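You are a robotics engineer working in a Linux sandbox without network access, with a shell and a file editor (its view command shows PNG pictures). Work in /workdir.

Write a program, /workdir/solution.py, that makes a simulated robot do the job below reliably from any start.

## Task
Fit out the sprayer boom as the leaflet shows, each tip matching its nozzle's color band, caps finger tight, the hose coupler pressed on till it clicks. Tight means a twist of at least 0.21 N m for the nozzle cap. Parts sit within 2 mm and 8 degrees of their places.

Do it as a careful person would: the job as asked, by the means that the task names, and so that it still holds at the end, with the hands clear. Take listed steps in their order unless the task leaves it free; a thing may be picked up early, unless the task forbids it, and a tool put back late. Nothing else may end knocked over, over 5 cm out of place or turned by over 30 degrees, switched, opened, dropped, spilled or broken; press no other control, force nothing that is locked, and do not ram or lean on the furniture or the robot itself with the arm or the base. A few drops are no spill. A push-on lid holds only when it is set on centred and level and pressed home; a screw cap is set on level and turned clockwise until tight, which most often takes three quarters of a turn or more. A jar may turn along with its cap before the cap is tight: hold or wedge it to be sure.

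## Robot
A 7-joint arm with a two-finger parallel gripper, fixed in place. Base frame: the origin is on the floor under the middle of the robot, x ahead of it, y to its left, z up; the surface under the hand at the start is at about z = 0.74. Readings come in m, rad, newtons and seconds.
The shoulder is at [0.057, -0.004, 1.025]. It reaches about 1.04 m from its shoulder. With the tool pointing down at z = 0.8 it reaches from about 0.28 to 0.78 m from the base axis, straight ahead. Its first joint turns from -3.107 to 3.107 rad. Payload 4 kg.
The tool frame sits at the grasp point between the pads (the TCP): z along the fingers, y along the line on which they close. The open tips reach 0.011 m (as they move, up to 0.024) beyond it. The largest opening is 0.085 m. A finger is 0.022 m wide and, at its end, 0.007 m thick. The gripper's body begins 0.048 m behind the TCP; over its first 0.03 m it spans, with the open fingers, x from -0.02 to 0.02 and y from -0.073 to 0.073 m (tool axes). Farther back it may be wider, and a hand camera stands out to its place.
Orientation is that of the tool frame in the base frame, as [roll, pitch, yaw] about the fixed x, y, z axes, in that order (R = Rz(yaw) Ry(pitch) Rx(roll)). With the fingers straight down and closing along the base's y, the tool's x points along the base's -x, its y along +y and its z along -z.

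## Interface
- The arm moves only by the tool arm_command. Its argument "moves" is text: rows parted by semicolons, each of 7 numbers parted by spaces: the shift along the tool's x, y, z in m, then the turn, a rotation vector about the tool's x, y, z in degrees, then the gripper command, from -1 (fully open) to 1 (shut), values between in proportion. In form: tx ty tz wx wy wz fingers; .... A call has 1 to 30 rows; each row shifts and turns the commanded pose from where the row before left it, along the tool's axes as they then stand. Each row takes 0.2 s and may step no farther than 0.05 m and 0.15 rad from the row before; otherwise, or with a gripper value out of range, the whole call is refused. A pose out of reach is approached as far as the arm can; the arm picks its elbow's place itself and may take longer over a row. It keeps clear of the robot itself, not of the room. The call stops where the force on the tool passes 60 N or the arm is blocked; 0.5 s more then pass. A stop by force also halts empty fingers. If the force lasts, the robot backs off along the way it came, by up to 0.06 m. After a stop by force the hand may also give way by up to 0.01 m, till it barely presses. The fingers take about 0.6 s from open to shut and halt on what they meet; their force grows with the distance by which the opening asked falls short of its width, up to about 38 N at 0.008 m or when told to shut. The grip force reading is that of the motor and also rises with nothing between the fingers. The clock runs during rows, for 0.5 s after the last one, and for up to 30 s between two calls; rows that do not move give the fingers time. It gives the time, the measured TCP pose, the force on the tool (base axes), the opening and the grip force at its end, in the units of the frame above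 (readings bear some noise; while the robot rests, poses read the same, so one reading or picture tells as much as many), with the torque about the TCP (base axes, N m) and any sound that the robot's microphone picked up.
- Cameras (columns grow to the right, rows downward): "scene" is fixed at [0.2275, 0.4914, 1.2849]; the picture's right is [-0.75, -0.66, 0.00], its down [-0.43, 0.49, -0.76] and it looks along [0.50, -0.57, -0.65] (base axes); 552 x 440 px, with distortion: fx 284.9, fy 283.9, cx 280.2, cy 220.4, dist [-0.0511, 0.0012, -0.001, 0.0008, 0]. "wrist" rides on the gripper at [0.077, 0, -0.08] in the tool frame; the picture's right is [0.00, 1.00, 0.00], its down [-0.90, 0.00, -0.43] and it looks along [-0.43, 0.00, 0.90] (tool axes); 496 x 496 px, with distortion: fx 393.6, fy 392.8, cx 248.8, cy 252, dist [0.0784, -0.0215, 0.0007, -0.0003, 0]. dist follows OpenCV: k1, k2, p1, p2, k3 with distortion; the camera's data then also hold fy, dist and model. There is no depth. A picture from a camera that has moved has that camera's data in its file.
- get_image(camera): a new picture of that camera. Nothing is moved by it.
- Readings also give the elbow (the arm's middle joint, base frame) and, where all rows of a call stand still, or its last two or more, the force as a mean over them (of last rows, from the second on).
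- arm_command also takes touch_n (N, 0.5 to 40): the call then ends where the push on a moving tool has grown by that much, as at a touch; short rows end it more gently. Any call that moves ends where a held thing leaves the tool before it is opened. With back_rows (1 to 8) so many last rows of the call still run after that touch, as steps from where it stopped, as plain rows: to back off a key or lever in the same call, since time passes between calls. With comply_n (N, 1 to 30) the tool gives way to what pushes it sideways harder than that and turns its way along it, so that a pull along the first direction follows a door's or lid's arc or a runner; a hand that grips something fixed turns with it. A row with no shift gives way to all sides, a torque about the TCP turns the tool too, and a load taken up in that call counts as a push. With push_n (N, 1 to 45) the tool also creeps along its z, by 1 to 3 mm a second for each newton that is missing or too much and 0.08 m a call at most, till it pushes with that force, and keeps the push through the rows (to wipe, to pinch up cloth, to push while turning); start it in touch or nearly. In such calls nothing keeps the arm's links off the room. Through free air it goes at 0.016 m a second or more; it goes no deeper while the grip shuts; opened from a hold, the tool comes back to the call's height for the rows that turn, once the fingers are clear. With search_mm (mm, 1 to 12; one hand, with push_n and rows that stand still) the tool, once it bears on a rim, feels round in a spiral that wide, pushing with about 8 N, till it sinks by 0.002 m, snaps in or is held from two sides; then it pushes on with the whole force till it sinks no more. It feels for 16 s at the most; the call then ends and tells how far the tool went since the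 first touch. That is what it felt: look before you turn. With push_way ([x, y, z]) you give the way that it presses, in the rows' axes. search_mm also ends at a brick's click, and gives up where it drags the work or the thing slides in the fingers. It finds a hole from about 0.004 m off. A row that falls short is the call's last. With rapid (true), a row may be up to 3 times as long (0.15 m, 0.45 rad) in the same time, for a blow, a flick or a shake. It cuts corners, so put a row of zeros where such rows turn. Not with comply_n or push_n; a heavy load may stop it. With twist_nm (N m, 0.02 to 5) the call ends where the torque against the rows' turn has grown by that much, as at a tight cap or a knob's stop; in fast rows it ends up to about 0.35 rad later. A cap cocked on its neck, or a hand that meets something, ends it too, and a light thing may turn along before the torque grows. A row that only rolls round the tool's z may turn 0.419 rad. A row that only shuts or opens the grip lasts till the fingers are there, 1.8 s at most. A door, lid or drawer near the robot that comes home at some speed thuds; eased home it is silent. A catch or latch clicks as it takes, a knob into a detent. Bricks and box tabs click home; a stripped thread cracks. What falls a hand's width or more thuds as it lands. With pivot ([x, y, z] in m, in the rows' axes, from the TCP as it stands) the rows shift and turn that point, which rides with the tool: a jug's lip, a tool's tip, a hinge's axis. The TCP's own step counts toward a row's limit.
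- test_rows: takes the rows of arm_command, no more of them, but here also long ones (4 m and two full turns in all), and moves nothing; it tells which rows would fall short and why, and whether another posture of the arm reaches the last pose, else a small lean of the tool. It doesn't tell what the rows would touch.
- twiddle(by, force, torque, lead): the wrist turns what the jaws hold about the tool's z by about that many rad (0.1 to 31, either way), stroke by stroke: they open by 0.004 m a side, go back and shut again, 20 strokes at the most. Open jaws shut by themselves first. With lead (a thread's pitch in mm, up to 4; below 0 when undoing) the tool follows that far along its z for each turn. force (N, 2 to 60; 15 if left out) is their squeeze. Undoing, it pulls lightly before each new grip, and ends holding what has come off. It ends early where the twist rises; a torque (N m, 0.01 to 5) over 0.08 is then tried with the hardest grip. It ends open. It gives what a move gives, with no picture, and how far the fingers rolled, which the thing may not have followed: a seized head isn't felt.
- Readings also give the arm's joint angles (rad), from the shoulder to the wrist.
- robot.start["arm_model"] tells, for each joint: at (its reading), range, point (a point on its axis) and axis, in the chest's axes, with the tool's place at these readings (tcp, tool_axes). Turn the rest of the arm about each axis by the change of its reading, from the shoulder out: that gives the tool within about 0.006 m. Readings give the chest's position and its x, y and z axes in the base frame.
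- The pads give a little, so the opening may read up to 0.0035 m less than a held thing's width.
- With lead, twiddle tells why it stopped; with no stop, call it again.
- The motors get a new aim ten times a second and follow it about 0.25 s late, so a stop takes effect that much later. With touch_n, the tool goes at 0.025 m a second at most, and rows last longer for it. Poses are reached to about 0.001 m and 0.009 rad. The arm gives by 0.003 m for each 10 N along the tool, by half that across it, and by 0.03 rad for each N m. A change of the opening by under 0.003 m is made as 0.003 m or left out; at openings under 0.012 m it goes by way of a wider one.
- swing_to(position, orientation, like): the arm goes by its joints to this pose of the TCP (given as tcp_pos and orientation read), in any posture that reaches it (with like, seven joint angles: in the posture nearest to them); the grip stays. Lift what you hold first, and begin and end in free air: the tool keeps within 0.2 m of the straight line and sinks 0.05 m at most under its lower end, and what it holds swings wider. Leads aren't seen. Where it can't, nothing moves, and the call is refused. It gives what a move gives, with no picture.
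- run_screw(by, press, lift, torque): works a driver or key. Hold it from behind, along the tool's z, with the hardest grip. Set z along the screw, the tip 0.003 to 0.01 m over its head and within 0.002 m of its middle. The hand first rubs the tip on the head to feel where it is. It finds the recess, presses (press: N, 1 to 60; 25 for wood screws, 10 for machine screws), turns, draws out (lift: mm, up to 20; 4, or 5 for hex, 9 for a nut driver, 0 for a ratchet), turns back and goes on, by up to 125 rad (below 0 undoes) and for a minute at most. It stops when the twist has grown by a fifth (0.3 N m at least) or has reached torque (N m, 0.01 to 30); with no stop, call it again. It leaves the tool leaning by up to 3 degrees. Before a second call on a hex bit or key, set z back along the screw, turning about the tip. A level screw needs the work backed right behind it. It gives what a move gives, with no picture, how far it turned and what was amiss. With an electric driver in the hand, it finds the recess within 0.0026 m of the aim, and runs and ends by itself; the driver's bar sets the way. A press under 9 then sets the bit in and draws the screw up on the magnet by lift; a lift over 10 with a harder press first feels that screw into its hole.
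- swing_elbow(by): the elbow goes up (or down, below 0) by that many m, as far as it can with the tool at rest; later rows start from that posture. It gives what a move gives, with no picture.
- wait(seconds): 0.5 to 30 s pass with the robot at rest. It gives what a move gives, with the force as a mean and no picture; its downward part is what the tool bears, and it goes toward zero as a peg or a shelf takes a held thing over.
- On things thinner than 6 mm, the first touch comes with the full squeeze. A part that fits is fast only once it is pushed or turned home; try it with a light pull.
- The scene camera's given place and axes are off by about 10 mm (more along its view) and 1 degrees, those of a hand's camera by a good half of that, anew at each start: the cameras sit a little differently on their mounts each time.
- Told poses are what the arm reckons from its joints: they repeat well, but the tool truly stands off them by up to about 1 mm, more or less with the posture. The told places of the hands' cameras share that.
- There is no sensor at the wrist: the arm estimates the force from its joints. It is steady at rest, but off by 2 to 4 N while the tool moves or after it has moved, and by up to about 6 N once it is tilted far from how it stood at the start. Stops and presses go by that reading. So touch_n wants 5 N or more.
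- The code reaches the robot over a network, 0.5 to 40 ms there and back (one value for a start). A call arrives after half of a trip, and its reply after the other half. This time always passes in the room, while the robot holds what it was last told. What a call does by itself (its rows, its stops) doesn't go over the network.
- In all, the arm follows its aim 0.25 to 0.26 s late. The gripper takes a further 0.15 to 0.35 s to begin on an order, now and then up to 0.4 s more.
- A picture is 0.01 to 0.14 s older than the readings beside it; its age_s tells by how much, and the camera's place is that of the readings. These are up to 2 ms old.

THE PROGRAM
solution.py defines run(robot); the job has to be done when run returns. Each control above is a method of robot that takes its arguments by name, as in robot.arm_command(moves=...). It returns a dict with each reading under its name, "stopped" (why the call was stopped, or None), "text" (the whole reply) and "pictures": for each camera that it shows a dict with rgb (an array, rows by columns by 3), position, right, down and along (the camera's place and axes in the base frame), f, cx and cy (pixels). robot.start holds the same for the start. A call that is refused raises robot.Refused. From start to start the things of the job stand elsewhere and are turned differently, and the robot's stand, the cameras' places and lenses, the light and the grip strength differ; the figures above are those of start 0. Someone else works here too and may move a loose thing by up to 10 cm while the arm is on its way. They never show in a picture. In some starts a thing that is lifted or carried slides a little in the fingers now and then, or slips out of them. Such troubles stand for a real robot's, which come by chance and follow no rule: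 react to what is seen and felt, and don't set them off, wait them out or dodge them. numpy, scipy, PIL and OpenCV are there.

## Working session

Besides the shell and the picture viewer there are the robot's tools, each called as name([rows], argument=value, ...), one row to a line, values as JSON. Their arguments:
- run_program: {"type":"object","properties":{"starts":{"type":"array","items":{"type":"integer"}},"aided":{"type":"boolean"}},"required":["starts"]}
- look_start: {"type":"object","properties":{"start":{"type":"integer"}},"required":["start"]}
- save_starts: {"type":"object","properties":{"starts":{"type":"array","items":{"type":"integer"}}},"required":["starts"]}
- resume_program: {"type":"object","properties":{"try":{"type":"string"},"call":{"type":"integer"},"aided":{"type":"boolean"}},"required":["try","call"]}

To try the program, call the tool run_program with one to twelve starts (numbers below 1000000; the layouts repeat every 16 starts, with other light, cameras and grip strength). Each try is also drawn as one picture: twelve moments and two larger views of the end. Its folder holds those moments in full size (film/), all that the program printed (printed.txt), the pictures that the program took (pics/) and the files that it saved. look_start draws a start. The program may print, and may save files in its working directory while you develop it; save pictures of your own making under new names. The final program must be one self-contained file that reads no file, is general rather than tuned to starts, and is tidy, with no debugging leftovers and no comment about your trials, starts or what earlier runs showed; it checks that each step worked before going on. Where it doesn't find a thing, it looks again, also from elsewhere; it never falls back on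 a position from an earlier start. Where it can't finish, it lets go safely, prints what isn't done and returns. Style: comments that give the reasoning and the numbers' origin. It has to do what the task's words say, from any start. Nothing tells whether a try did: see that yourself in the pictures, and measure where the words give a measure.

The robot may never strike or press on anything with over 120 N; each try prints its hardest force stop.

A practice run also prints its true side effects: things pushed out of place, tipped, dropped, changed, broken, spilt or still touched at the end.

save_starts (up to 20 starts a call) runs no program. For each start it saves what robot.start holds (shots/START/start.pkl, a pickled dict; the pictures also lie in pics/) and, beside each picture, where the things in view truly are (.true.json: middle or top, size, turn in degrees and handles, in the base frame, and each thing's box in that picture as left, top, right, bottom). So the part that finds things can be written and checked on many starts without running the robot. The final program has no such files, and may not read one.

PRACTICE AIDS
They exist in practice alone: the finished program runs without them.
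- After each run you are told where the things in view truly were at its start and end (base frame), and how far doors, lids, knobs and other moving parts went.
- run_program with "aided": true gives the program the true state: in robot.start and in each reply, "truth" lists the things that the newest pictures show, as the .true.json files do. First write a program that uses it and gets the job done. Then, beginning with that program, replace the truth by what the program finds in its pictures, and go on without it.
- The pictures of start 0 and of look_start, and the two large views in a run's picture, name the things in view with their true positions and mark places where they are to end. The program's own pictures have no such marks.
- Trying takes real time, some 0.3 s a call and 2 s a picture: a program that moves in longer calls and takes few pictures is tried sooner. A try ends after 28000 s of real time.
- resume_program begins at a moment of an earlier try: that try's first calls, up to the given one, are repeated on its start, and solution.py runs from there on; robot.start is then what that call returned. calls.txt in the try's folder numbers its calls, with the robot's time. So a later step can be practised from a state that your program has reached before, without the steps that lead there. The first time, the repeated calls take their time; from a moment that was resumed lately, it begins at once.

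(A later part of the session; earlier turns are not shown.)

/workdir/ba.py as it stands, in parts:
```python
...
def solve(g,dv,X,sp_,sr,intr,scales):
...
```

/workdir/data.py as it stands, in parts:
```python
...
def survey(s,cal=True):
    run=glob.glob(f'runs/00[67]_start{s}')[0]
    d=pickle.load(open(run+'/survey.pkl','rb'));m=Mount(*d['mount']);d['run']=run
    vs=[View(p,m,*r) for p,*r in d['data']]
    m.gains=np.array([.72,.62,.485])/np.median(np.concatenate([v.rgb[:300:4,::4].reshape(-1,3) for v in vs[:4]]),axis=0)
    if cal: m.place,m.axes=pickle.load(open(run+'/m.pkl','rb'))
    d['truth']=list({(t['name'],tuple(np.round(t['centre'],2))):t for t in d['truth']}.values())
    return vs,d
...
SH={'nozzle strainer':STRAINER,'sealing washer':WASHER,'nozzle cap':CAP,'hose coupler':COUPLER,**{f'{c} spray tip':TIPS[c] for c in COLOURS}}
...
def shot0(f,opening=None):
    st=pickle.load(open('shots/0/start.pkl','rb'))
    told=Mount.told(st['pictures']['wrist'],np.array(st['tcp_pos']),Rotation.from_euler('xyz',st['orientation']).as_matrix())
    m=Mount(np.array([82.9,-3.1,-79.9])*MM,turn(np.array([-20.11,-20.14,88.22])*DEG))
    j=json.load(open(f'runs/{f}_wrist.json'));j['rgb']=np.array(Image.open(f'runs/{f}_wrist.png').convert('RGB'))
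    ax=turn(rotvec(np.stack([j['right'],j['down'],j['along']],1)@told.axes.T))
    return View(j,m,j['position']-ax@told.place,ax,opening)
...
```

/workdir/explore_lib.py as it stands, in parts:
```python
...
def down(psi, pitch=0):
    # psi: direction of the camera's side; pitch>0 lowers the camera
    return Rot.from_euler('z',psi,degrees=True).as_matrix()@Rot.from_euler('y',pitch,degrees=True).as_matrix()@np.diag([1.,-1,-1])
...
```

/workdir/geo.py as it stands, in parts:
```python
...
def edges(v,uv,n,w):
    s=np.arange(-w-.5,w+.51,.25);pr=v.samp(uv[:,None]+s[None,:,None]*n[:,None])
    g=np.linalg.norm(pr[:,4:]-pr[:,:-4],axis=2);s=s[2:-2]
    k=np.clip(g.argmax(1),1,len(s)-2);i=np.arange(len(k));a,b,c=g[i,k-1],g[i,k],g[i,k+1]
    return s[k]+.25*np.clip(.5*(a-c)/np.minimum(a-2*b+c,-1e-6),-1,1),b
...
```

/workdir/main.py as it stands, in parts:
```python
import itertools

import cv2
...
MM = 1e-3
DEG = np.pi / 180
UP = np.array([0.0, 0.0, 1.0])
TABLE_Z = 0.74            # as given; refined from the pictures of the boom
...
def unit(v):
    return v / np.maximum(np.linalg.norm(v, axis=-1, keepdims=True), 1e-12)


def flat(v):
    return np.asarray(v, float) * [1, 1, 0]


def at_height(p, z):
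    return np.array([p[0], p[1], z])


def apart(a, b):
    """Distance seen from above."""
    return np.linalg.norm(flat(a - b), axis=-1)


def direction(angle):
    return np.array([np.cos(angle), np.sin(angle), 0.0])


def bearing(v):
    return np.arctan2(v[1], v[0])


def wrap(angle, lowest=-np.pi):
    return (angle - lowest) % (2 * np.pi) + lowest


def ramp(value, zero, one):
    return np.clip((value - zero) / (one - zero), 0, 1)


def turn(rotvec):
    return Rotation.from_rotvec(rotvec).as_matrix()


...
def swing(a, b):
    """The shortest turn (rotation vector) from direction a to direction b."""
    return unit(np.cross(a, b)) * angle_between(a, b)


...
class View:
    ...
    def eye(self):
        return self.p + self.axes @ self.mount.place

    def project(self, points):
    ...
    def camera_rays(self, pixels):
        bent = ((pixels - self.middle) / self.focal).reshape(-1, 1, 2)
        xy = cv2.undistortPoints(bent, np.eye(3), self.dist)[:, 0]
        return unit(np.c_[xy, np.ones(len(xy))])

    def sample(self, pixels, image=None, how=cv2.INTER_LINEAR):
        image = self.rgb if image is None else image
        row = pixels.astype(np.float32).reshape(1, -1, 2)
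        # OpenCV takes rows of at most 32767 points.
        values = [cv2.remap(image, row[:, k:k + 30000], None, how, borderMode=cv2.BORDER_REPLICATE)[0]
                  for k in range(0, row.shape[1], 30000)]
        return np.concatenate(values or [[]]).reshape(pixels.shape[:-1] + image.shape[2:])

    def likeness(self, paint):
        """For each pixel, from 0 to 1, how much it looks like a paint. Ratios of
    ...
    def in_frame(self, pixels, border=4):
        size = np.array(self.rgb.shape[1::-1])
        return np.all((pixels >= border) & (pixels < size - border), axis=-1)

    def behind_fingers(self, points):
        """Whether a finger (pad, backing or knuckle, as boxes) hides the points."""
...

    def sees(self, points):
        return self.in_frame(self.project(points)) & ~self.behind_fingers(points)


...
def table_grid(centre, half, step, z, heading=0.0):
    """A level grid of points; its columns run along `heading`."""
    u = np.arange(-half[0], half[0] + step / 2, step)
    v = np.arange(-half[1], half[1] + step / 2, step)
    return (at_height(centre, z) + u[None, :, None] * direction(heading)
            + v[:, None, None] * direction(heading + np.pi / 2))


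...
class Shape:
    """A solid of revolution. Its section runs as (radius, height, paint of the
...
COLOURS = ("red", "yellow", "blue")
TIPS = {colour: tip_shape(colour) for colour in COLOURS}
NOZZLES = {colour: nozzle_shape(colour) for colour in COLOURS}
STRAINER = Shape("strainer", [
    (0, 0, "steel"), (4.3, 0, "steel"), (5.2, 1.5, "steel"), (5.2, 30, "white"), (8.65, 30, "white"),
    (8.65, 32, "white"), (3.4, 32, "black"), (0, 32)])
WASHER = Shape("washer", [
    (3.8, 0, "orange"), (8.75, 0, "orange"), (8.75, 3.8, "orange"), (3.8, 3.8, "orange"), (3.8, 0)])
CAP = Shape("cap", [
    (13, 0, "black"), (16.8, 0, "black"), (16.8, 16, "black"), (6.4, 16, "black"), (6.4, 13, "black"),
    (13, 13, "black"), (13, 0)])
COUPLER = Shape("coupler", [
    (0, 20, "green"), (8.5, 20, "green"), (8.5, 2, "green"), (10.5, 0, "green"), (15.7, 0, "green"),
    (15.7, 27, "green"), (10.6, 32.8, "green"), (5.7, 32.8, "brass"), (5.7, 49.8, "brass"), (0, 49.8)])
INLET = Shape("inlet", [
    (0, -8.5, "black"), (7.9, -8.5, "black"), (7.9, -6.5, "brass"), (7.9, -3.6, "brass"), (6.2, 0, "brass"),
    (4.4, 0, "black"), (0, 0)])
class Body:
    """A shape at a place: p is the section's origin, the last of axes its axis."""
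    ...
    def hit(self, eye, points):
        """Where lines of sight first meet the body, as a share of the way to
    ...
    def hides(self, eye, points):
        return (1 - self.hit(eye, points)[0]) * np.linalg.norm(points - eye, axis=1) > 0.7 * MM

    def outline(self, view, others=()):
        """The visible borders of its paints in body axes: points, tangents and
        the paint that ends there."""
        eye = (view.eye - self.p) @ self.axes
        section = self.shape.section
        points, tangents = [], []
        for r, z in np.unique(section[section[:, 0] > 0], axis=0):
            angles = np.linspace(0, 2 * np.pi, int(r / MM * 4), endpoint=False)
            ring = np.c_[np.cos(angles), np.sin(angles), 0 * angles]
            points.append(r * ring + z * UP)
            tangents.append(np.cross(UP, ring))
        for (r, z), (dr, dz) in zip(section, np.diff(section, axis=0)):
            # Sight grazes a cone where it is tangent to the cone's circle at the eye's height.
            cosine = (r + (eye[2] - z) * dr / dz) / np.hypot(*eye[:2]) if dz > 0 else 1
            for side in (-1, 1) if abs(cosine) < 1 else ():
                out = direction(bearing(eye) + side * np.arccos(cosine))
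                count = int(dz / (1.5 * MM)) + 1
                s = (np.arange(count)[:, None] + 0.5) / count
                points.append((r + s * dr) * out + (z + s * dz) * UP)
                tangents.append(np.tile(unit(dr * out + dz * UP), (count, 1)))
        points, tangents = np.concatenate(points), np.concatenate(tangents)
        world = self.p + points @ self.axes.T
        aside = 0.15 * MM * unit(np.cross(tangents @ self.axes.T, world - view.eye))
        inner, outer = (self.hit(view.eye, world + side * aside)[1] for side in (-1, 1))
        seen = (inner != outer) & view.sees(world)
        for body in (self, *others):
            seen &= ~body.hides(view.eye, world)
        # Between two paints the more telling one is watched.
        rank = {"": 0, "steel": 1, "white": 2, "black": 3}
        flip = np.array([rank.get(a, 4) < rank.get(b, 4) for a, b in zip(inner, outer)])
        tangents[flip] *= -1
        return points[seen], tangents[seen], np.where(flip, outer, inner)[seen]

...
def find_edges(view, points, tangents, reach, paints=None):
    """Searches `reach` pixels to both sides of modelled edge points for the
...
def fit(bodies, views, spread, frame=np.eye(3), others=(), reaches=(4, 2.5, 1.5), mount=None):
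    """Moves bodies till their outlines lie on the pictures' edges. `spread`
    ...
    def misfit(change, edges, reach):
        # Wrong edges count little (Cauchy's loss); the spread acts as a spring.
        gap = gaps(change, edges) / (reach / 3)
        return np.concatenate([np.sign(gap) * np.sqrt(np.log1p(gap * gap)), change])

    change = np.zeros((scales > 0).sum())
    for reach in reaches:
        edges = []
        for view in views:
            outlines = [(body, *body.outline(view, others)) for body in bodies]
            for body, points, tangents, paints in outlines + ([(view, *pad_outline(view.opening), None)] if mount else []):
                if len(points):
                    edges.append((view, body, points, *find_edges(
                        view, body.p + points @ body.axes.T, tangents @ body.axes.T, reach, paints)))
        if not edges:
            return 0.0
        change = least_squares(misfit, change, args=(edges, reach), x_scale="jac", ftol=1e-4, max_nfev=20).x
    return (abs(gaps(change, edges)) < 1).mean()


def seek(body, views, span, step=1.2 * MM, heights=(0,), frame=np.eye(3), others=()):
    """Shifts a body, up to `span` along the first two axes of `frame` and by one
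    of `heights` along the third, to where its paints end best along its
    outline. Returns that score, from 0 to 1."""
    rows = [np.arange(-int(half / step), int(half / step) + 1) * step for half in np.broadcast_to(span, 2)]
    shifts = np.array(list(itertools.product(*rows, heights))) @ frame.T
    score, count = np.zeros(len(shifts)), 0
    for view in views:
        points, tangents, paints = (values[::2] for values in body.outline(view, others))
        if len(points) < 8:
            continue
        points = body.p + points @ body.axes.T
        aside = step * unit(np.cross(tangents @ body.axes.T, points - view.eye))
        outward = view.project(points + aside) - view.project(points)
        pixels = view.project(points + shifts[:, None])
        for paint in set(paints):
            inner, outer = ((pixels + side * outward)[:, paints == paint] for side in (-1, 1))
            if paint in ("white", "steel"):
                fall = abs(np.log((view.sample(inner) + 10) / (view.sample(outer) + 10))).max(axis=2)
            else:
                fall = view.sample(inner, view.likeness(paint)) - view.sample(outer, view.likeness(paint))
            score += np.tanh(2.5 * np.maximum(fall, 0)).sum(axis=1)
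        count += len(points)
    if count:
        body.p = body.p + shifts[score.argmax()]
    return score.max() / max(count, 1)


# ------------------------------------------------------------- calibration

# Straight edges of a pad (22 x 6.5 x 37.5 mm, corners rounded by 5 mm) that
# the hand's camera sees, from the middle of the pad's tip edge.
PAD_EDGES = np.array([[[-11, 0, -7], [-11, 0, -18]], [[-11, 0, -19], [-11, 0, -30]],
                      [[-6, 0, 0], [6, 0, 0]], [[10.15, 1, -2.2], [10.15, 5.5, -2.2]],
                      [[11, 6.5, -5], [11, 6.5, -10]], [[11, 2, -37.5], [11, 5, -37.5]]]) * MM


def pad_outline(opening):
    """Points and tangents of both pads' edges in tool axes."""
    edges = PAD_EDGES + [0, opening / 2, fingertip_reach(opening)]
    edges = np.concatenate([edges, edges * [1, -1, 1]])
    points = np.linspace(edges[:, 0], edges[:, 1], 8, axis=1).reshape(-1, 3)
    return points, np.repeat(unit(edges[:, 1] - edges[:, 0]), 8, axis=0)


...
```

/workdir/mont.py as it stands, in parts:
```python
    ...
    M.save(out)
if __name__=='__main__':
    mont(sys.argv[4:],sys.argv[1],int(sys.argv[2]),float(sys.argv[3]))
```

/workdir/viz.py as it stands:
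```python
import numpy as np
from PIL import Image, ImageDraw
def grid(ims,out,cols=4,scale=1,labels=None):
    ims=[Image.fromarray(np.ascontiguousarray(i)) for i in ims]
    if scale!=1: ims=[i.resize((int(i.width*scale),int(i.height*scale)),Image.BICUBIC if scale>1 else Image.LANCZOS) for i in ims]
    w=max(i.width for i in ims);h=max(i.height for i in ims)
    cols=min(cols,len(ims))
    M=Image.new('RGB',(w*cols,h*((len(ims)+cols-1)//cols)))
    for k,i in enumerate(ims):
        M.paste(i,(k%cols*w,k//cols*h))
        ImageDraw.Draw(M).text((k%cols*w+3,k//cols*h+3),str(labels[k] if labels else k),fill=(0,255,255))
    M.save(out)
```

```bash
cd /workdir && cat >> data.py <<'E'
def wire(v,im,c,h,half,z0,z1,k=1,col=(0,255,255),R=None):
    C=np.array([[sx*half[0],sy*half[1],z] for sx in(-1,1) for sy in(-1,1) for z in (z0,z1)])@(turn(UP*h) if R is None else R).T+(flat(c) if R is None else c)
    for i,j in itertools.combinations(range(8),2):
        if bin(i^j).count('1')==1:
            P=np.linspace(C[i],C[j],30);P=P[((P-v.eye)@(v.axes@v.mount.axes))[:,2]>.03];u=v.project(P);u=u[v.in_frame(u,-20)]
            if len(u)>1: cv2.polylines(im,[np.round((u*k+(k-1)/2)*16).astype(np.int32)],False,col,1,cv2.LINE_AA,4)
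E
cat > t1.py <<'E'
from data import *
vs,d=survey(0);Y=np.array([.59,.1,0]);L=np.array([0,1.,0]);ims=[]
for v in [vs[1],vs[3],vs[8],vs[10],shot0('011_start0/pics/028'),shot0('008_start0/pics/036')]:
    k=1.3;im=cv2.resize((255*(v.rgb/255)**.7).astype(np.uint8),None,fx=k,fy=k,interpolation=cv2.INTER_CUBIC)
    wire(v,im,Y,np.pi/2,(.25,.035),.74,.748,k)
    for u in (-.19,0,.19,-.095): wire(v,im,Y+u*L,np.pi/2,(.014,.014),.758,.786,k)
    for u in (-.142,.142): wire(v,im,Y+u*L,np.pi/2,(.009,.02),.748,.788,k)
    for u in (-.24,.24): wire(v,im,Y+u*L,np.pi/2,(.008,.012),.76,.784,k)
    wire(v,im,np.array([.515,.299,0]),-94*DEG,(.125,.024),.74,.758,k,(255,0,255))
    b=Body(Shape('p',[(0,0,'steel'),(10,0,'steel'),(10,480,'steel'),(0,480)]),Y-.24*L+UP*.772,L);P,T,_=b.outline(v)
    for u in v.project(b.p+P@b.axes.T)[::3]*k: cv2.circle(im,tuple(int(round(x)) for x in u),1,(255,0,0),-1)
    ims.append(im)
grid(ims,'v/a.png',3)
E
python t1.py
```

```text
(no output)
```

View /workdir/v/a.png

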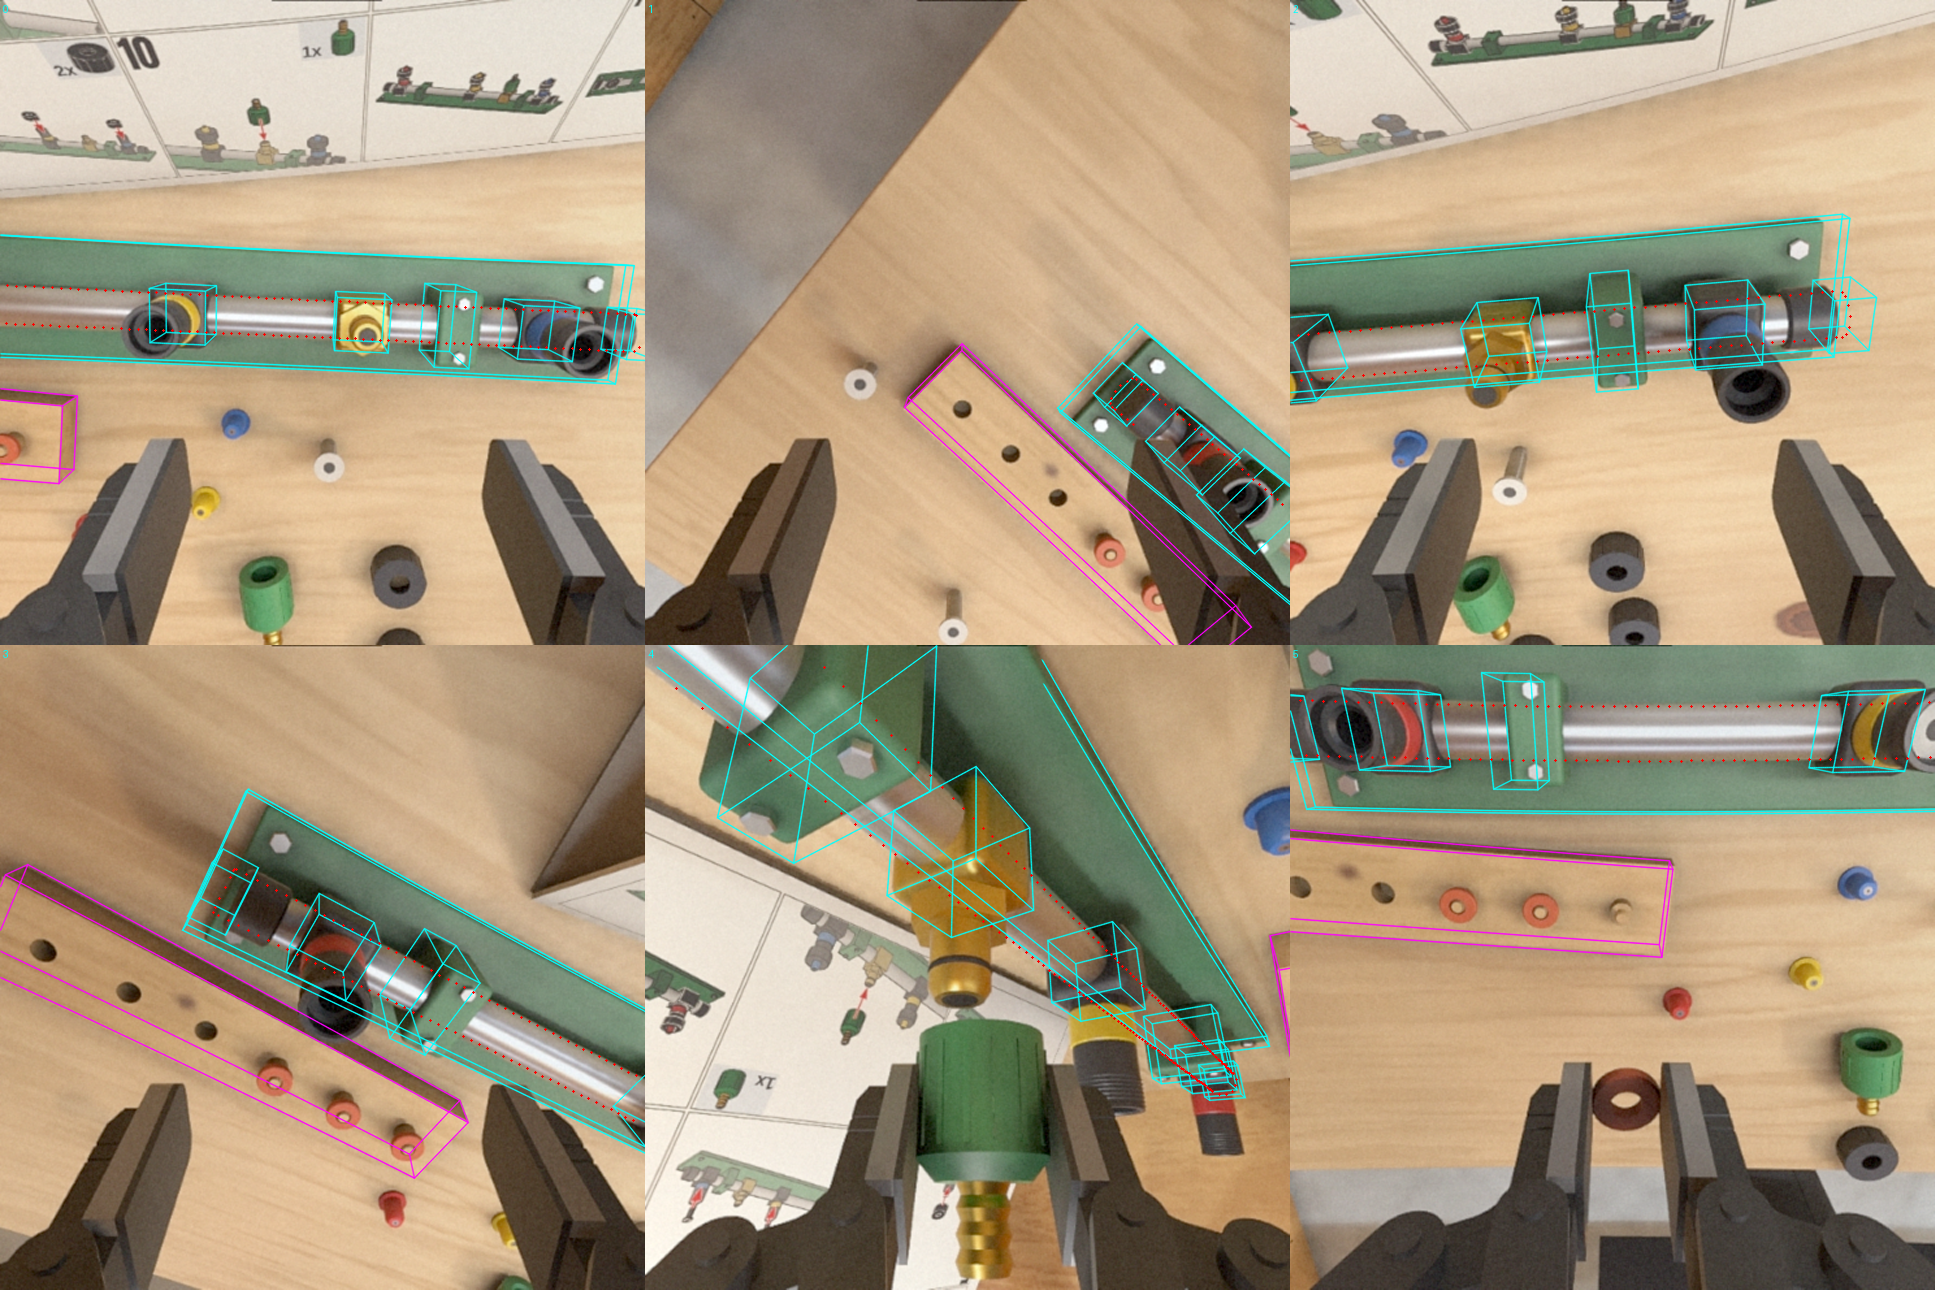

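```bash
cd /workdir && cat > src/50_bench.py <<'E'


# ------------------------------------------------------------------- bench

# The boom and the rack as measured in pictures; heights are above the table.
NOZZLE_SPACING = 0.19
RIM_HEIGHT, INLET_HEIGHT = 88 * MM, 74.7 * MM
PLATE_HEIGHT, RACK_HEIGHT, PEG_HEIGHT = 8 * MM, 18 * MM, 27 * MM
PEGS = np.array([-0.10, -0.06, -0.02])      # along the rack; its three holes mirror them
PIPE = Shape("pipe", [(0, -232, "steel"), (11, -232, "steel"), (11, 232, "steel"), (0, 232)])
BLOCK = Shape("block", [(0, 15, "black"), (18, 15, "black"), (18, 48, "black"), (0, 48)])
# The leaflet's stand: half its width, its height and how far it leans back.
LEAFLET_HALF, LEAFLET_HEIGHT, LEAFLET_LEAN = 0.21, 0.265, 0.135

# Patches of paint by which a shape is sighted: paint, radius and height in mm.
MARKS = {STRAINER: [("white", 8, 31), ("steel", 6, 15)], WASHER: [("orange", 9, 2)], CAP: [("black", 16, 8)],
         COUPLER: [("green", 15, 16), ("brass", 6, 41)], **{TIPS[colour]: [(colour, 8, 6)] for colour in COLOURS}}
# A lying part rests on its widest and its farthest edge, so its axis climbs by these degrees.
LYING_SLOPE = {STRAINER: 7, CAP: 0, COUPLER: 0, WASHER: 30, **{tip: -15 for tip in TIPS.values()}}
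GOOD_FIT = 0.55           # real parts fit with 0.7 or more, look-alikes with under 0.45


def sightings(paint, radius, views, grid, heights):
    """Where the views agree on a round patch of a paint, best first. `grid` is
    a level grid that is tried at several heights."""
    step = apart(grid[0, 0], grid[0, 1])
    spans = apart(table_grid(np.zeros(3), [int(2 * radius / step) * step] * 2, step, 0), np.zeros(3))
    disc, ring = spans < radius, (spans > 1.3 * radius) & (spans < 2 * radius)
    scores = []
    for height in heights:
        total, count = np.zeros(grid.shape[:2], np.float32), np.full(grid.shape[:2], 0.5, np.float32)
        for view in views:
            pixels = view.project(grid + height * UP)
            seen = view.in_frame(pixels)
            seen[seen] = view.sample(pixels[seen], view.unblocked) > 0.5
            total[seen] += np.minimum(view.sample(pixels[seen], view.likeness(paint)), 1)
            count += seen
        scores.append(cv2.filter2D(total / count, -1, disc / disc.sum() - ring / ring.sum()))
    score, level = np.max(scores, axis=0), np.argmax(scores, axis=0)
    peaks = (score == ndimage.maximum_filter(score, len(disc) // 2 + 2)) & (score > 0.1)
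    spots = grid[peaks] + np.outer(np.array(heights)[level[peaks]], UP)
    return spots[np.argsort(-score[peaks])]


def block(centre, top, half=(0, 0), heading=0.0, radius=0.0):
    """An obstacle: a rectangle widened by a radius, solid from its top down."""
    return [*centre[:2], heading, *half, radius, top]


class Bench:
    """What is known of the things on the table."""

    def __init__(self, middle, outward):
        self.middle, self.outward = at_height(middle, TABLE_Z), outward
        self.nozzles, self.inlet, self.leaflet, self.rack = {}, None, None, None
        self.hiders = []      # parts of the boom that may stand before a loose part
        self.loose = []
        self.fitted = []

    @property
    def table(self):
        return self.middle[2]

    @property
    def heading(self):
        return bearing(self.outward) + np.pi / 2

    def at(self, along, behind=0.0, height=0.0):
        return self.middle + along * direction(self.heading) + behind * self.outward + height * UP

    def find_boom(self, views):
        grid = table_grid(self.middle, (0.3, 0.09), 3 * MM, self.table, self.heading)
        for colour, shape in NOZZLES.items():
            tries = [Body(shape, at_height(spot, self.table + RIM_HEIGHT))
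                     for spot in sightings(colour, 16 * MM, views, grid, [RIM_HEIGHT - 30 * MM])[:4]]
            tries += [Body(shape, self.at(k * NOZZLE_SPACING, 0, RIM_HEIGHT)) for k in (-1, 0, 1)]
        raise NotImplementedError

    def settle_boom(self, views):
        """Fits nozzles, inlet and the hand's camera together."""
        seats = [*self.nozzles.values(), self.inlet]
        quality = fit(seats, views, [3, 3, 3, 0, 0, 0], mount=views[0].mount)
        ends = sorted((nozzle.p for nozzle in self.nozzles.values()), key=lambda p: p @ direction(self.heading))
        self.middle = np.mean(ends, axis=0) - RIM_HEIGHT * UP
        self.outward = unit(np.cross(ends[2] - ends[0], UP))
        self.hiders = [*seats, Body(PIPE, self.at(0, 0, 30.5 * MM), direction(self.heading)),
                       *(Body(BLOCK, at_height(seat.p, self.table)) for seat in seats),
                       *(Body(BLOCK, self.at(along)) for along in (-0.142, 0.142))]
        off = max(np.linalg.norm(p - self.at(k * NOZZLE_SPACING, 0, RIM_HEIGHT)) for k, p in zip((-1, 0, 1), ends))
        return quality > GOOD_FIT and off < 3 * MM

    def find_leaflet(self, views):
        """Looks for the foot of its page: a line with white above it and none before or beside it."""
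        side = np.linspace(-LEAFLET_HALF + 0.01, LEAFLET_HALF - 0.01, 21)
        page = [(u, rise * LEAFLET_LEAN, rise * LEAFLET_HEIGHT) for u in side for rise in (0.03, 0.15)]
        around = ([(u, -gap, 0) for u in side for gap in (0.008, 0.03)]
                  + [(u * (LEAFLET_HALF + 0.015), rise * LEAFLET_LEAN, rise * LEAFLET_HEIGHT)
                     for u in (-1, 1) for rise in (0.03, 0.07, 0.11, 0.15)])
        signs = np.repeat([1, -1], [len(page), len(around)])
        feet = table_grid(self.at(0, 0.14), (0.25, 0.1), 8 * MM, self.table, self.heading)[:, ::2].reshape(-1, 3)
        best = 0.5
        for heading in self.heading + np.pi + np.arange(-30, 31, 2) * DEG:
            points = feet[:, None] + np.array(page + around) @ turn(UP * heading).T
            votes, count = np.zeros(points.shape[:2]), np.full(points.shape[:2], 0.1)
            for view in views:
                pixels = view.project(points)
                seen = view.in_frame(pixels) * view.sample(pixels, view.unblocked)
                votes += seen * np.sign(view.sample(pixels, view.likeness("white")) - 0.4)
                count += seen
            score = (votes / count * signs).mean(axis=1)
            if score.max() > best:
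                best, self.leaflet = score.max(), (feet[score.argmax()], heading)
        return best

    def find_rack(self, views):
        """Places the rack by a washer on its peg and the three dark holes."""
        pegged = [part.p for part in self.loose if part.shape is WASHER and part.p[2] > self.table + RACK_HEIGHT + 4 * MM]
        best = 0.0
        for heading, peg in itertools.product(np.arange(0, 360, 1.5) * DEG, PEGS if pegged else ()):
            way, across = direction(heading), direction(heading + np.pi / 2)
            centre = at_height(pegged[0] - peg * way, self.table + RACK_HEIGHT)
            if all(apart(centre + np.outer(PEGS, way), p).min() < 3 * MM for p in pegged):
                points = centre - np.outer(PEGS, way) + np.outer([0, -11 * MM, 11 * MM], across)[:, None]
                depth, count = np.zeros(3), np.full(3, 0.1)
                for view in views:
                    dark, seen = view.sample(view.project(points), view.likeness("black")), view.sees(points[0])
                    depth, count = depth + seen * (dark[0] - dark[1:].max(axis=0)), count + seen
                if np.median(depth / count) > best:
                    best, self.rack = np.median(depth / count), (centre, heading)

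    def mask(self, view):
        """Marks where a view shows neither fingers nor boom nor leaflet."""
        pixels = np.mgrid[1.5:view.rgb.shape[1]:4, 1.5:view.rgb.shape[0]:4].T
        ends = view.eye + view.camera_rays(pixels.reshape(-1, 2)) @ (view.axes @ view.mount.axes).T
        blocked = view.behind_fingers(ends)
        for body in self.hiders:
            blocked |= body.hides(view.eye, ends)
        if self.leaflet:
            foot, heading = self.leaflet
            page = np.stack([LEAFLET_HALF * direction(heading),
                             LEAFLET_LEAN * direction(heading + np.pi / 2) + LEAFLET_HEIGHT * UP, view.eye - foot], axis=1)
            u, v, w = np.linalg.solve(page, (view.eye - ends).T)
            blocked |= (abs(u) < w) & (v < 0) & (v > -w)
        view.unblocked = cv2.resize((~blocked).reshape(pixels.shape[:2]).astype(np.float32), None, fx=4, fy=4)

    def floor(self, p):
        """Height of what a part at p rests on: table, plate or rack."""
        blocks = np.array(self.floors())
        return max([self.table, *blocks[self.beside(p[None], blocks)[0] < 0, 6]])

    def floors(self):
        plate = [block(self.middle, self.table + PLATE_HEIGHT, (0.24, 0.035), self.heading)]
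        return plate + ([block(self.rack[0], self.table + RACK_HEIGHT, (0.125, 0.024), self.rack[1])] if self.rack else [])

    def blocks(self, without=()):
        """All obstacles; the sizes are those measured in pictures."""
        blocks = self.floors() + [block(self.middle, self.table + 41 * MM, (0.232, 0.0105), self.heading)]
        for side in (-1, 1):
            blocks += [block(self.at(side * 0.142), self.table + 51 * MM, (0.015, 0.021), self.heading),    # clamp
                       block(self.at(side * 0.224), self.table + 43 * MM, (0.009, 0.013), self.heading),    # end plug
                       block(self.at(side * 0.228), self.table + 12 * MM, (0.004, 0.029), self.heading)]    # bolts
        for seat in [*self.nozzles.values(), self.inlet] if self.inlet else []:
            blocks += [block(seat.p, self.table + 47 * MM, (0.015, 0.015), self.heading),
                       block(seat.p, seat.p[2], radius=seat.shape.radius)]
        if not self.inlet:
            blocks.append(block(self.middle, self.table + RIM_HEIGHT, (0.25, 0.05), self.heading))
        if self.rack:
            blocks += [block(self.rack[0] + peg * direction(self.rack[1]), self.table + 32 * MM, radius=6 * MM) for peg in PEGS
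                       if all(apart(self.rack[0] + peg * direction(self.rack[1]), part.p) > 5 * MM for part in without)]
        if self.leaflet:
            foot, heading = self.leaflet
            for rise in np.arange(8) / 8:
                centre = foot + (rise * LEAFLET_LEAN + 0.095) * direction(heading + np.pi / 2)
                blocks.append(block(centre, self.table + (rise + 1 / 8) * LEAFLET_HEIGHT, (LEAFLET_HALF + 0.02, 0.1), heading))
        for part in self.loose + self.fitted:
            if part not in without:
                radius, half, upright = part.shape.radius, part.shape.height / 2, abs(part.axis[2]) > 0.8
                blocks.append(block(part.middle, part.middle[2] + half, radius=radius) if upright else
                              block(part.middle, part.middle[2] + radius, (half, radius), bearing(part.axis)))
        return np.array(blocks)

    @staticmethod
    def beside(points, blocks):
        """How far each point lies outside each block, seen from above."""
        x, y, heading, length, width, radius, _ = blocks.T
        dx, dy = points[:, :1] - x, points[:, 1:2] - y
        along = abs(dx * np.cos(heading) + dy * np.sin(heading)) - length
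        across = abs(dy * np.cos(heading) - dx * np.sin(heading)) - width
        return np.where((along > 0) & (across > 0), np.hypot(along, across), np.maximum(along, across)) - radius

    def clearance(self, points, blocks):
        return np.maximum(self.beside(points, blocks), points[:, 2:] - blocks[:, 6]).min()

    def identify(self, shape, height, spot, views, axes):
        """The best of several attitudes for a part whose point at `height` was
        sighted at `spot`, with the quality of its fit."""
        others = [body for body in self.hiders + self.loose + self.fitted
                  if body.shape is PIPE or apart(body.p, spot) < 0.1]
        views = [view for view in views if view.sees(spot[None])[0]
                 and not any(body.hides(view.eye, spot[None])[0] for body in others)]
        views = sorted(views, key=lambda view: np.linalg.norm(view.eye - spot))[:4]
        if len(views) < 2:
            return 0.0, None
        floors = {self.floor(spot + 4 * MM * direction(k * np.pi / 2)) for k in range(4)}
        tries = []
        for axis, floor in itertools.product(axes, floors | ({self.table + PEG_HEIGHT} if shape is WASHER else set())):
            lowest = (shape.section @ [-np.hypot(*axis[:2]), axis[2]]).min()
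            body = Body(shape, at_height(spot - height * axis, floor - lowest), axis)
            tries.append((seek(body, views[:3], 7.5 * MM, 1.5 * MM), body))
        tries = sorted(tries, key=lambda entry: -entry[0])[:3]
        return max([(fit([body], views, [3, 3, 2, 5, 5, 8], others=others, reaches=(3, 2, 1.5)) * painted(body, views, others), body)
                    for score, body in tries if score > max(0.3, 0.85 * tries[0][0])],
                   key=lambda entry: entry[0], default=(0.0, None))

    def find(self, shape, count, views, grid, fallen):
        """Adds parts of a shape on the grid to the loose ones, till `count` are known."""
        slope = LYING_SLOPE[shape] * DEG
        lying = [np.cos(slope) * direction(yaw * DEG) + np.sin(slope) * UP for yaw in range(0, 360, 15)]
        axes = [UP] + ([-UP] * (shape is not WASHER) + lying if fallen else [])
        for paint, radius, height in MARKS[shape]:
            if len(self.parts(shape)) >= count:
                return
            for spot in sightings(paint, radius * MM, views, grid, np.array([6, 15, 24, 32, 40]) * MM)[:12]:
                if len(self.parts(shape)) < count and all(apart(part.middle, spot) > part.shape.radius + 3 * MM for part in self.loose):
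                    quality, body = self.identify(shape, height * MM, spot, views, axes)
                    note("find", shape.name, spot, quality)
                    if quality > GOOD_FIT:
                        self.loose.append(body)

    def parts(self, shape):
        return [part for part in self.loose if part.shape is shape]
E
python - <<'E'
s=open('/workdir/src/50_bench.py').read()
i=s.index('    def find_boom');j=s.index('    def settle_boom')
s=s[:i]+'''    def find_boom(self, views):
        """Finds the three nozzles near their likely places, tells their bands'
        colours, and finds the inlet, which stands midway between two of them."""
        tries = {}
        for place, colour in itertools.product((-1, 0, 1), COLOURS):
            body = Body(NOZZLES[colour], self.at(place * NOZZLE_SPACING, 0, RIM_HEIGHT))
            near = [view for view in views if view.in_frame(view.project(body.p), -80)]
            seek(body, near, 60 * MM, 3 * MM)
            score = seek(body, near, 4 * MM, heights=np.arange(-6, 7, 2) * MM)
            tries[place, colour] = score * painted(body, near), body
        order = max(itertools.permutations(COLOURS), key=lambda order: sum(tries[key][0] for key in zip((-1, 0, 1), order)))
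        note("boom", np.array([score for score, _ in tries.values()]))
        self.nozzles = {colour: tries[place, colour][1] for place, colour in zip((-1, 0, 1), order)}
        first, middle, last = (nozzle.p for nozzle in self.nozzles.values())
        self.inlet = max((Body(INLET, (middle + end) / 2 + (INLET_HEIGHT - RIM_HEIGHT) * UP) for end in (first, last)),
                         key=lambda body: painted(body, views))
        return self.settle_boom(views)

'''+s[j:]
open('/workdir/src/50_bench.py','w').write(s)
s=open('/workdir/src/37_fit.py').read()
i=s.index('def seek(')
s=s[:i]+'''def seek(body, views, span, step=1.2 * MM, heights=(0,), frame=np.eye(3), others=()):
    """Shifts a body, up to `span` along the first two axes of `frame` and by one
    of `heights` along the third, to where its paints end best along its
    outline. Returns that score, from 0 to 1."""
    rows = [np.arange(-int(half / step), int(half / step) + 1) * step for half in np.broadcast_to(span, 2)]
    shifts = np.array(list(itertools.product(*rows, heights))) @ frame.T
    # Ten imagined misses keep a place where little is seen from winning.
    score, count = np.zeros(len(shifts)), np.full(len(shifts), 10.0)
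    for view in views:
        points, tangents, paints = (values[::2] for values in body.outline(view.eye, others))
        points = body.p + points @ body.axes.T
        aside = step * unit(np.cross(tangents @ body.axes.T, points - view.eye))
        outward = view.project(points + aside) - view.project(points)
        pixels = view.project(points + shifts[:, None])
        seen = view.shows(pixels)
        for paint in set(paints):
            inner, outer = ((pixels + side * outward)[:, paints == paint] for side in (-1, 1))
            if paint in ("white", "steel"):
                fall = abs(np.log((view.sample(inner) + 10) / (view.sample(outer) + 10))).max(axis=2)
            else:
                fall = view.sample(inner, view.likeness(paint)) - view.sample(outer, view.likeness(paint))
            score += (np.tanh(2.5 * np.maximum(fall, 0)) * seen[:, paints == paint]).sum(axis=1)
        count += seen.sum(axis=1)
    if score.any():
        body.p = body.p + shifts[(score / count).argmax()]
    return (score / count).max()


def painted(body, views, others=()):
    """How well, from 0 to 1, the views show the body's paints inside its outline."""
    likes = {}
    for view in views:
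        across = turn(swing(UP, unit(body.p - view.eye)))
        centre = body.at(body.shape.section[:, 1].min() / 2 + body.shape.height / 2)
        points = centre + table_grid(np.zeros(3), (30 * MM, 30 * MM), 1.5 * MM, 0).reshape(-1, 3) @ across.T
        share, paints = body.hit(view.eye, points)
        met = paints != ""
        points, paints = view.eye + share[met, None] * (points[met] - view.eye), paints[met]
        seen = view.sees(points)
        for other in others:
            seen &= ~other.hides(view.eye, points)
        for paint in set(paints[seen]) - {"steel"}:
            likes.setdefault(paint, []).extend(view.sample(view.project(points[seen & (paints == paint)]), view.likeness(paint)) > 0.3)
    total = sum(len(like) for like in likes.values())
    # Blur and gloss take up to a quarter of a face; tiny faces tell nothing.
    return min([ramp(np.mean(like), 0, 0.75) for like in likes.values() if len(like) > 0.15 * total], default=0.0)
'''
s=s.replace('''            outlines = [(body, *body.outline(view, others)) for body in bodies]
            for body, points, tangents, paints in outlines + ([(view, *pad_outline(view.opening), None)] if mount else []):
                if len(points):
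                    edges.append((view, body, points, *find_edges(
                        view, body.p + points @ body.axes.T, tangents @ body.axes.T, reach, paints)))
''','''            outlines = [(view, *pad_outline(view.opening), None)] if mount else []
            for body in bodies:
                outline = body.outline(view.eye, others)
                seen = view.sees(body.p + outline[0] @ body.axes.T)
                outlines += [(body, *(values[seen] for values in outline))] * int(seen.any())
            edges += [(view, body, points, *find_edges(view, body.p + points @ body.axes.T, tangents @ body.axes.T, reach, paints))
                      for body, points, tangents, paints in outlines]
''')
open('/workdir/src/37_fit.py','w').write(s)
s=open('/workdir/src/35_solids.py').read()
s=s.replace('def outline(self, view, others=()):','def outline(self, eye, others=()):').replace('eye = (view.eye - self.p) @ self.axes\n        section','origin = (eye - self.p) @ self.axes\n        section')
s=s.replace('(eye[2] - z)','(origin[2] - z)').replace('np.hypot(*eye[:2])','np.hypot(*origin[:2])').replace('bearing(eye)','bearing(origin)').replace('view.eye','eye').replace('(inner != outer) & view.sees(world)','inner != outer')
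open('/workdir/src/35_solids.py','w').write(s)
s=open('/workdir/src/30_view.py').read()
s=s.replace('''    def sees(self''','''    @functools.cached_property
    def far_points(self):
        """A point 1 m away for every fourth pixel."""
        pixels = np.mgrid[0:self.rgb.shape[1]:4, 0:self.rgb.shape[0]:4].T
        rays = self.camera_rays(pixels.reshape(-1, 2)) @ (self.axes @ self.mount.axes).T
        return self.eye + rays.reshape(*pixels.shape[:2], 3)

    @functools.cached_property
    def finger_mask(self):
        return self.behind_fingers(self.far_points).astype(np.float32)

    def shows(self, pixels, mask=None):
        """Whether pixels lie in the picture and outside a mask over far_points."""
        return self.in_frame(pixels) & (self.sample(pixels / 4, self.finger_mask if mask is None else mask) < 0.3)

    def sees(self''')
open('/workdir/src/30_view.py','w').write(s)
s=open('/workdir/src/50_bench.py').read()
s=s.replace('def sightings(paint, radius, views, grid, heights):','def sightings(paint, radius, views, masks, grid, heights):').replace('''        for view in views:
            pixels = view.project(grid + height * UP)
            seen = view.in_frame(pixels)
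            seen[seen] = view.sample(pixels[seen], view.unblocked) > 0.5
''','''        for view, mask in zip(views, masks):
            pixels = view.project(grid + height * UP)
            seen = view.shows(pixels, mask)
''').replace('view.in_frame(pixels) * view.sample(pixels, view.unblocked)','view.shows(pixels)')
i=s.index('    def mask(');j=s.index('    def floor(')
s=s[:i]+'''    def mask(self, view):
        """Where a view shows fingers, boom or leaflet, whose paints are also those of parts."""
        if view not in self.masks:
            ends = view.far_points.reshape(-1, 3)
            blocked = np.any([body.hides(view.eye, ends) for body in self.hiders], axis=0)
            foot, heading = self.leaflet
            rise = LEAFLET_LEAN * direction(heading + np.pi / 2) + LEAFLET_HEIGHT * UP
            u, v, w = np.linalg.solve(np.stack([LEAFLET_HALF * direction(heading), rise, foot - view.eye], axis=1), (ends - view.eye).T)
            blocked |= (abs(u) < w) & (v > 0) & (v < w)
            self.masks[view] = view.finger_mask + blocked.reshape(view.finger_mask.shape)
        return self.masks[view]

'''+s[j:]
s=s.replace("        self.fitted = []\n","        self.fitted = []\n        self.masks = weakref.WeakKeyDictionary()\n").replace("sightings(paint, radius * MM, views, grid,","sightings(paint, radius * MM, views, [self.mask(view) for view in views], grid,")
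open('/workdir/src/50_bench.py','w').write(s)
s=open('/workdir/src/10_base.py').read()
s=s.replace('import itertools\n','import functools\nimport itertools\nimport weakref\n')
open('/workdir/src/10_base.py','w').write(s)
E
cat > dbg.py <<'E'


np.set_printoptions(suppress=True, precision=4, linewidth=220)
NOTES = []
def note(*a):
    s = " ".join(f"{x:.3f}" if isinstance(x, (float, np.floating)) else str(x) for x in a)
    NOTES.append(s)
    import os
    if not os.path.exists('src'):
        with open('log.txt', 'a') as f: print(s, file=f)
E
cat > build.sh <<'E'
cd /workdir; cat src/[0-9]*.py dbg.py > main.py; cat main.py $1 > solution.py
E
sh build.sh
cat > t2.py <<'E'
from data import *
import main
def go(s):
    vs,d=survey(s);t0=time.time();c,h=d['c'],d['h'];out=direction(h+np.pi/2);out*=np.sign(out@c);main.NOTES.clear()
    B=Bench(c,out);ok=B.find_boom(vs[:8]);B.settle_boom(vs);t1=time.time();q=B.find_leaflet(vs[:4]+vs[8:]);t2=time.time()
    L=[t for t in d['truth'] if t['name']=='leaflet' and apart(np.array(t['centre']),c)<.4][0];F=turn(UP*B.leaflet[1])
    o=[f"{s} {ok} leaflet {q:.2f} {(L['centre']-B.leaflet[0])@F*1e3} {wrap(B.leaflet[1]-L['yaw']*DEG)/DEG:.0f}"]
    g=table_grid(B.at(0,-.07),(.5,.26),3*MM,B.table,B.heading)
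    for sh,n in ((WASHER,3),*((t,1) for t in TIPS.values()),(CAP,3),(COUPLER,1),(STRAINER,3)):
        B.find(sh,n+int(sys.argv[1]),vs,g,sh is COUPLER)
        if sh is WASHER: B.find_rack(vs)
    T=[t for t in d['truth'] if t['name'] in SH];er=[]
    for b in B.loose:
        t=min((t for t in T if SH[t['name']] is b.shape),key=lambda t:apart(np.array(t['centre']),b.middle));er.append(np.linalg.norm(t['centre']-b.middle)*1e3)
    R=[t for t in d['truth'] if t['name']=='nozzle rack'][0]
    o.append(f"n {len(B.loose)} err {np.array(er).round(1)} rack {apart(np.array(R['centre']),B.rack[0])*1e3:.0f} t {t1-t0:.0f} {t2-t1:.0f} {time.time()-t2:.0f}")
    Q={}
    for n in main.NOTES[1:]: Q.setdefault(n.split()[1][:3],[]).append(n.split()[-1][1:4].replace('.00','0') if n[-5]=='0' else '1')
    return ' '.join(o)+'\n   '+main.NOTES[0]+' '+' '.join(k+':'+','.join(v) for k,v in Q.items())
if __name__=='__main__':
    from multiprocessing import Pool
    for r in Pool(2).imap(go,[int(a) for a in sys.argv[2:]] or range(16)): print(r)
E
export OMP_NUM_THREADS=1 OPENBLAS_NUM_THREADS=1; time python t2.py 1 0 1 2 3
```

```text
0 False leaflet 0.93 [  0.44  98.33 134.05] -1 n 12 err [76.3  0.6  0.8  0.9  1.3  1.3  0.7  0.7  1.4  1.   1.1  2.2] rack 3 t 2 1 9
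   boom [0.   0.13 0.59 0.   0.52 0.   0.29 0.22 0.23] was:.67,.88,.92,.92 red:0 yel:.94,0,0,0,0,0,0 blu:.97,0,0 cap:.78,.82,.40,0,0,.18,0,0,0,0,0,0 cou:.95,0,0,.16,0,0,0,0,.17,0,0,0,0,0,0,0,0,0 str:.96,.97,.97,0,0,0,0,0,0,0,0,0,0,0,0,0,0,0,0,0,0
1 True leaflet 0.58 [ 12.56  96.42 133.73] -1 n 13 err [65.2  1.   1.4  0.5  0.8  0.8  0.4  0.9  0.3  0.9  0.8  0.7  0.9] rack 1 t 2 1 8
   boom [0.   0.   0.5  0.   0.5  0.   0.4  0.14 0.19] was:.69,.84,.87,.97 red:0 yel:.95,.24,0,0,0,0,0,0,0,0,0,0 blu:1 cap:.89,.76,.82,.37,0,0,0,.41,0,0,.31,0 cou:.91,0,0,.17,0,0,0,0,0,0,0,0,0,0,0,0,0,0,0,0,0,0 str:.79,.92,.96,0,0,.12,.08,0,.06,0,.11,0,0,0,0,0,.06,.10,.23,.06,.09
2 False leaflet 0.74 [ -5.5   95.14 134.71] -1 n 12 err [335.6   0.9   1.4   1.1   0.8   1.5   1.9   1.8   0.9   1.3   0.9   1.4] rack 1 t 2 1 9
   boom [0.   0.11 0.52 0.2  0.46 0.2  0.14 0.22 0.22] was:.64,.90,.91,.91 red:0 yel:.89,.20,0,0,0,0,0,0,0,0 blu:.95,0 cap:.83,.82,0,0,.23,0,.18,0,0,0,0,0 cou:.76,0,0,0,0,0,0,0,0,0,0,0,0,0,0,0,0,0,0,0 str:.86,.95,.98,0,0,0,.07,0,.05,0,0,0,0,0,0,0,.03,0,.05,0multiprocessing.pool.RemoteTraceback: 
"""
Traceback (most recent call last):
  File "/workdir/t2.py", line 6, in go
    L=[t for t in d['truth'] if t['name']=='leaflet' and apart(np.array(t['centre']),c)<.4][0];F=turn(UP*B.leaflet[1])
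                                                                                                         ~~~~~~~~~^^^
TypeError: 'NoneType' object is not subscriptable
"""

The above exception was the direct cause of the following exception:

Traceback (most recent call last):
  File "/workdir/t2.py", line 22, in <module>
    for r in Pool(2).imap(go,[int(a) for a in sys.argv[2:]] or range(16)): print(r)
             ~~~~~~~~~~~~^^^^^^^^^^^^^^^^^^^^^^^^^^^^^^^^^^^^^^^^^^^^^^^^
TypeError: 'NoneType' object is not subscriptable

real	0m24.852s
user	0m38.988s
sys	0m0.701s
```

```bash
cd /workdir && cat > t1.py <<'E'
from data import *
ims=[]
for s in (1,2,3,0):
    vs,d=survey(s)
    for k in (1,2,7):
        v=vs[k];ims+=[v.rgb.astype(np.uint8),(np.dstack([v.likeness(p) for p in ('white','green','blue')]).clip(0,1)*255).astype(np.uint8)]
grid(ims,'v/a.png',6,.6)
E
python t1.py
```

```text
(no output)
```

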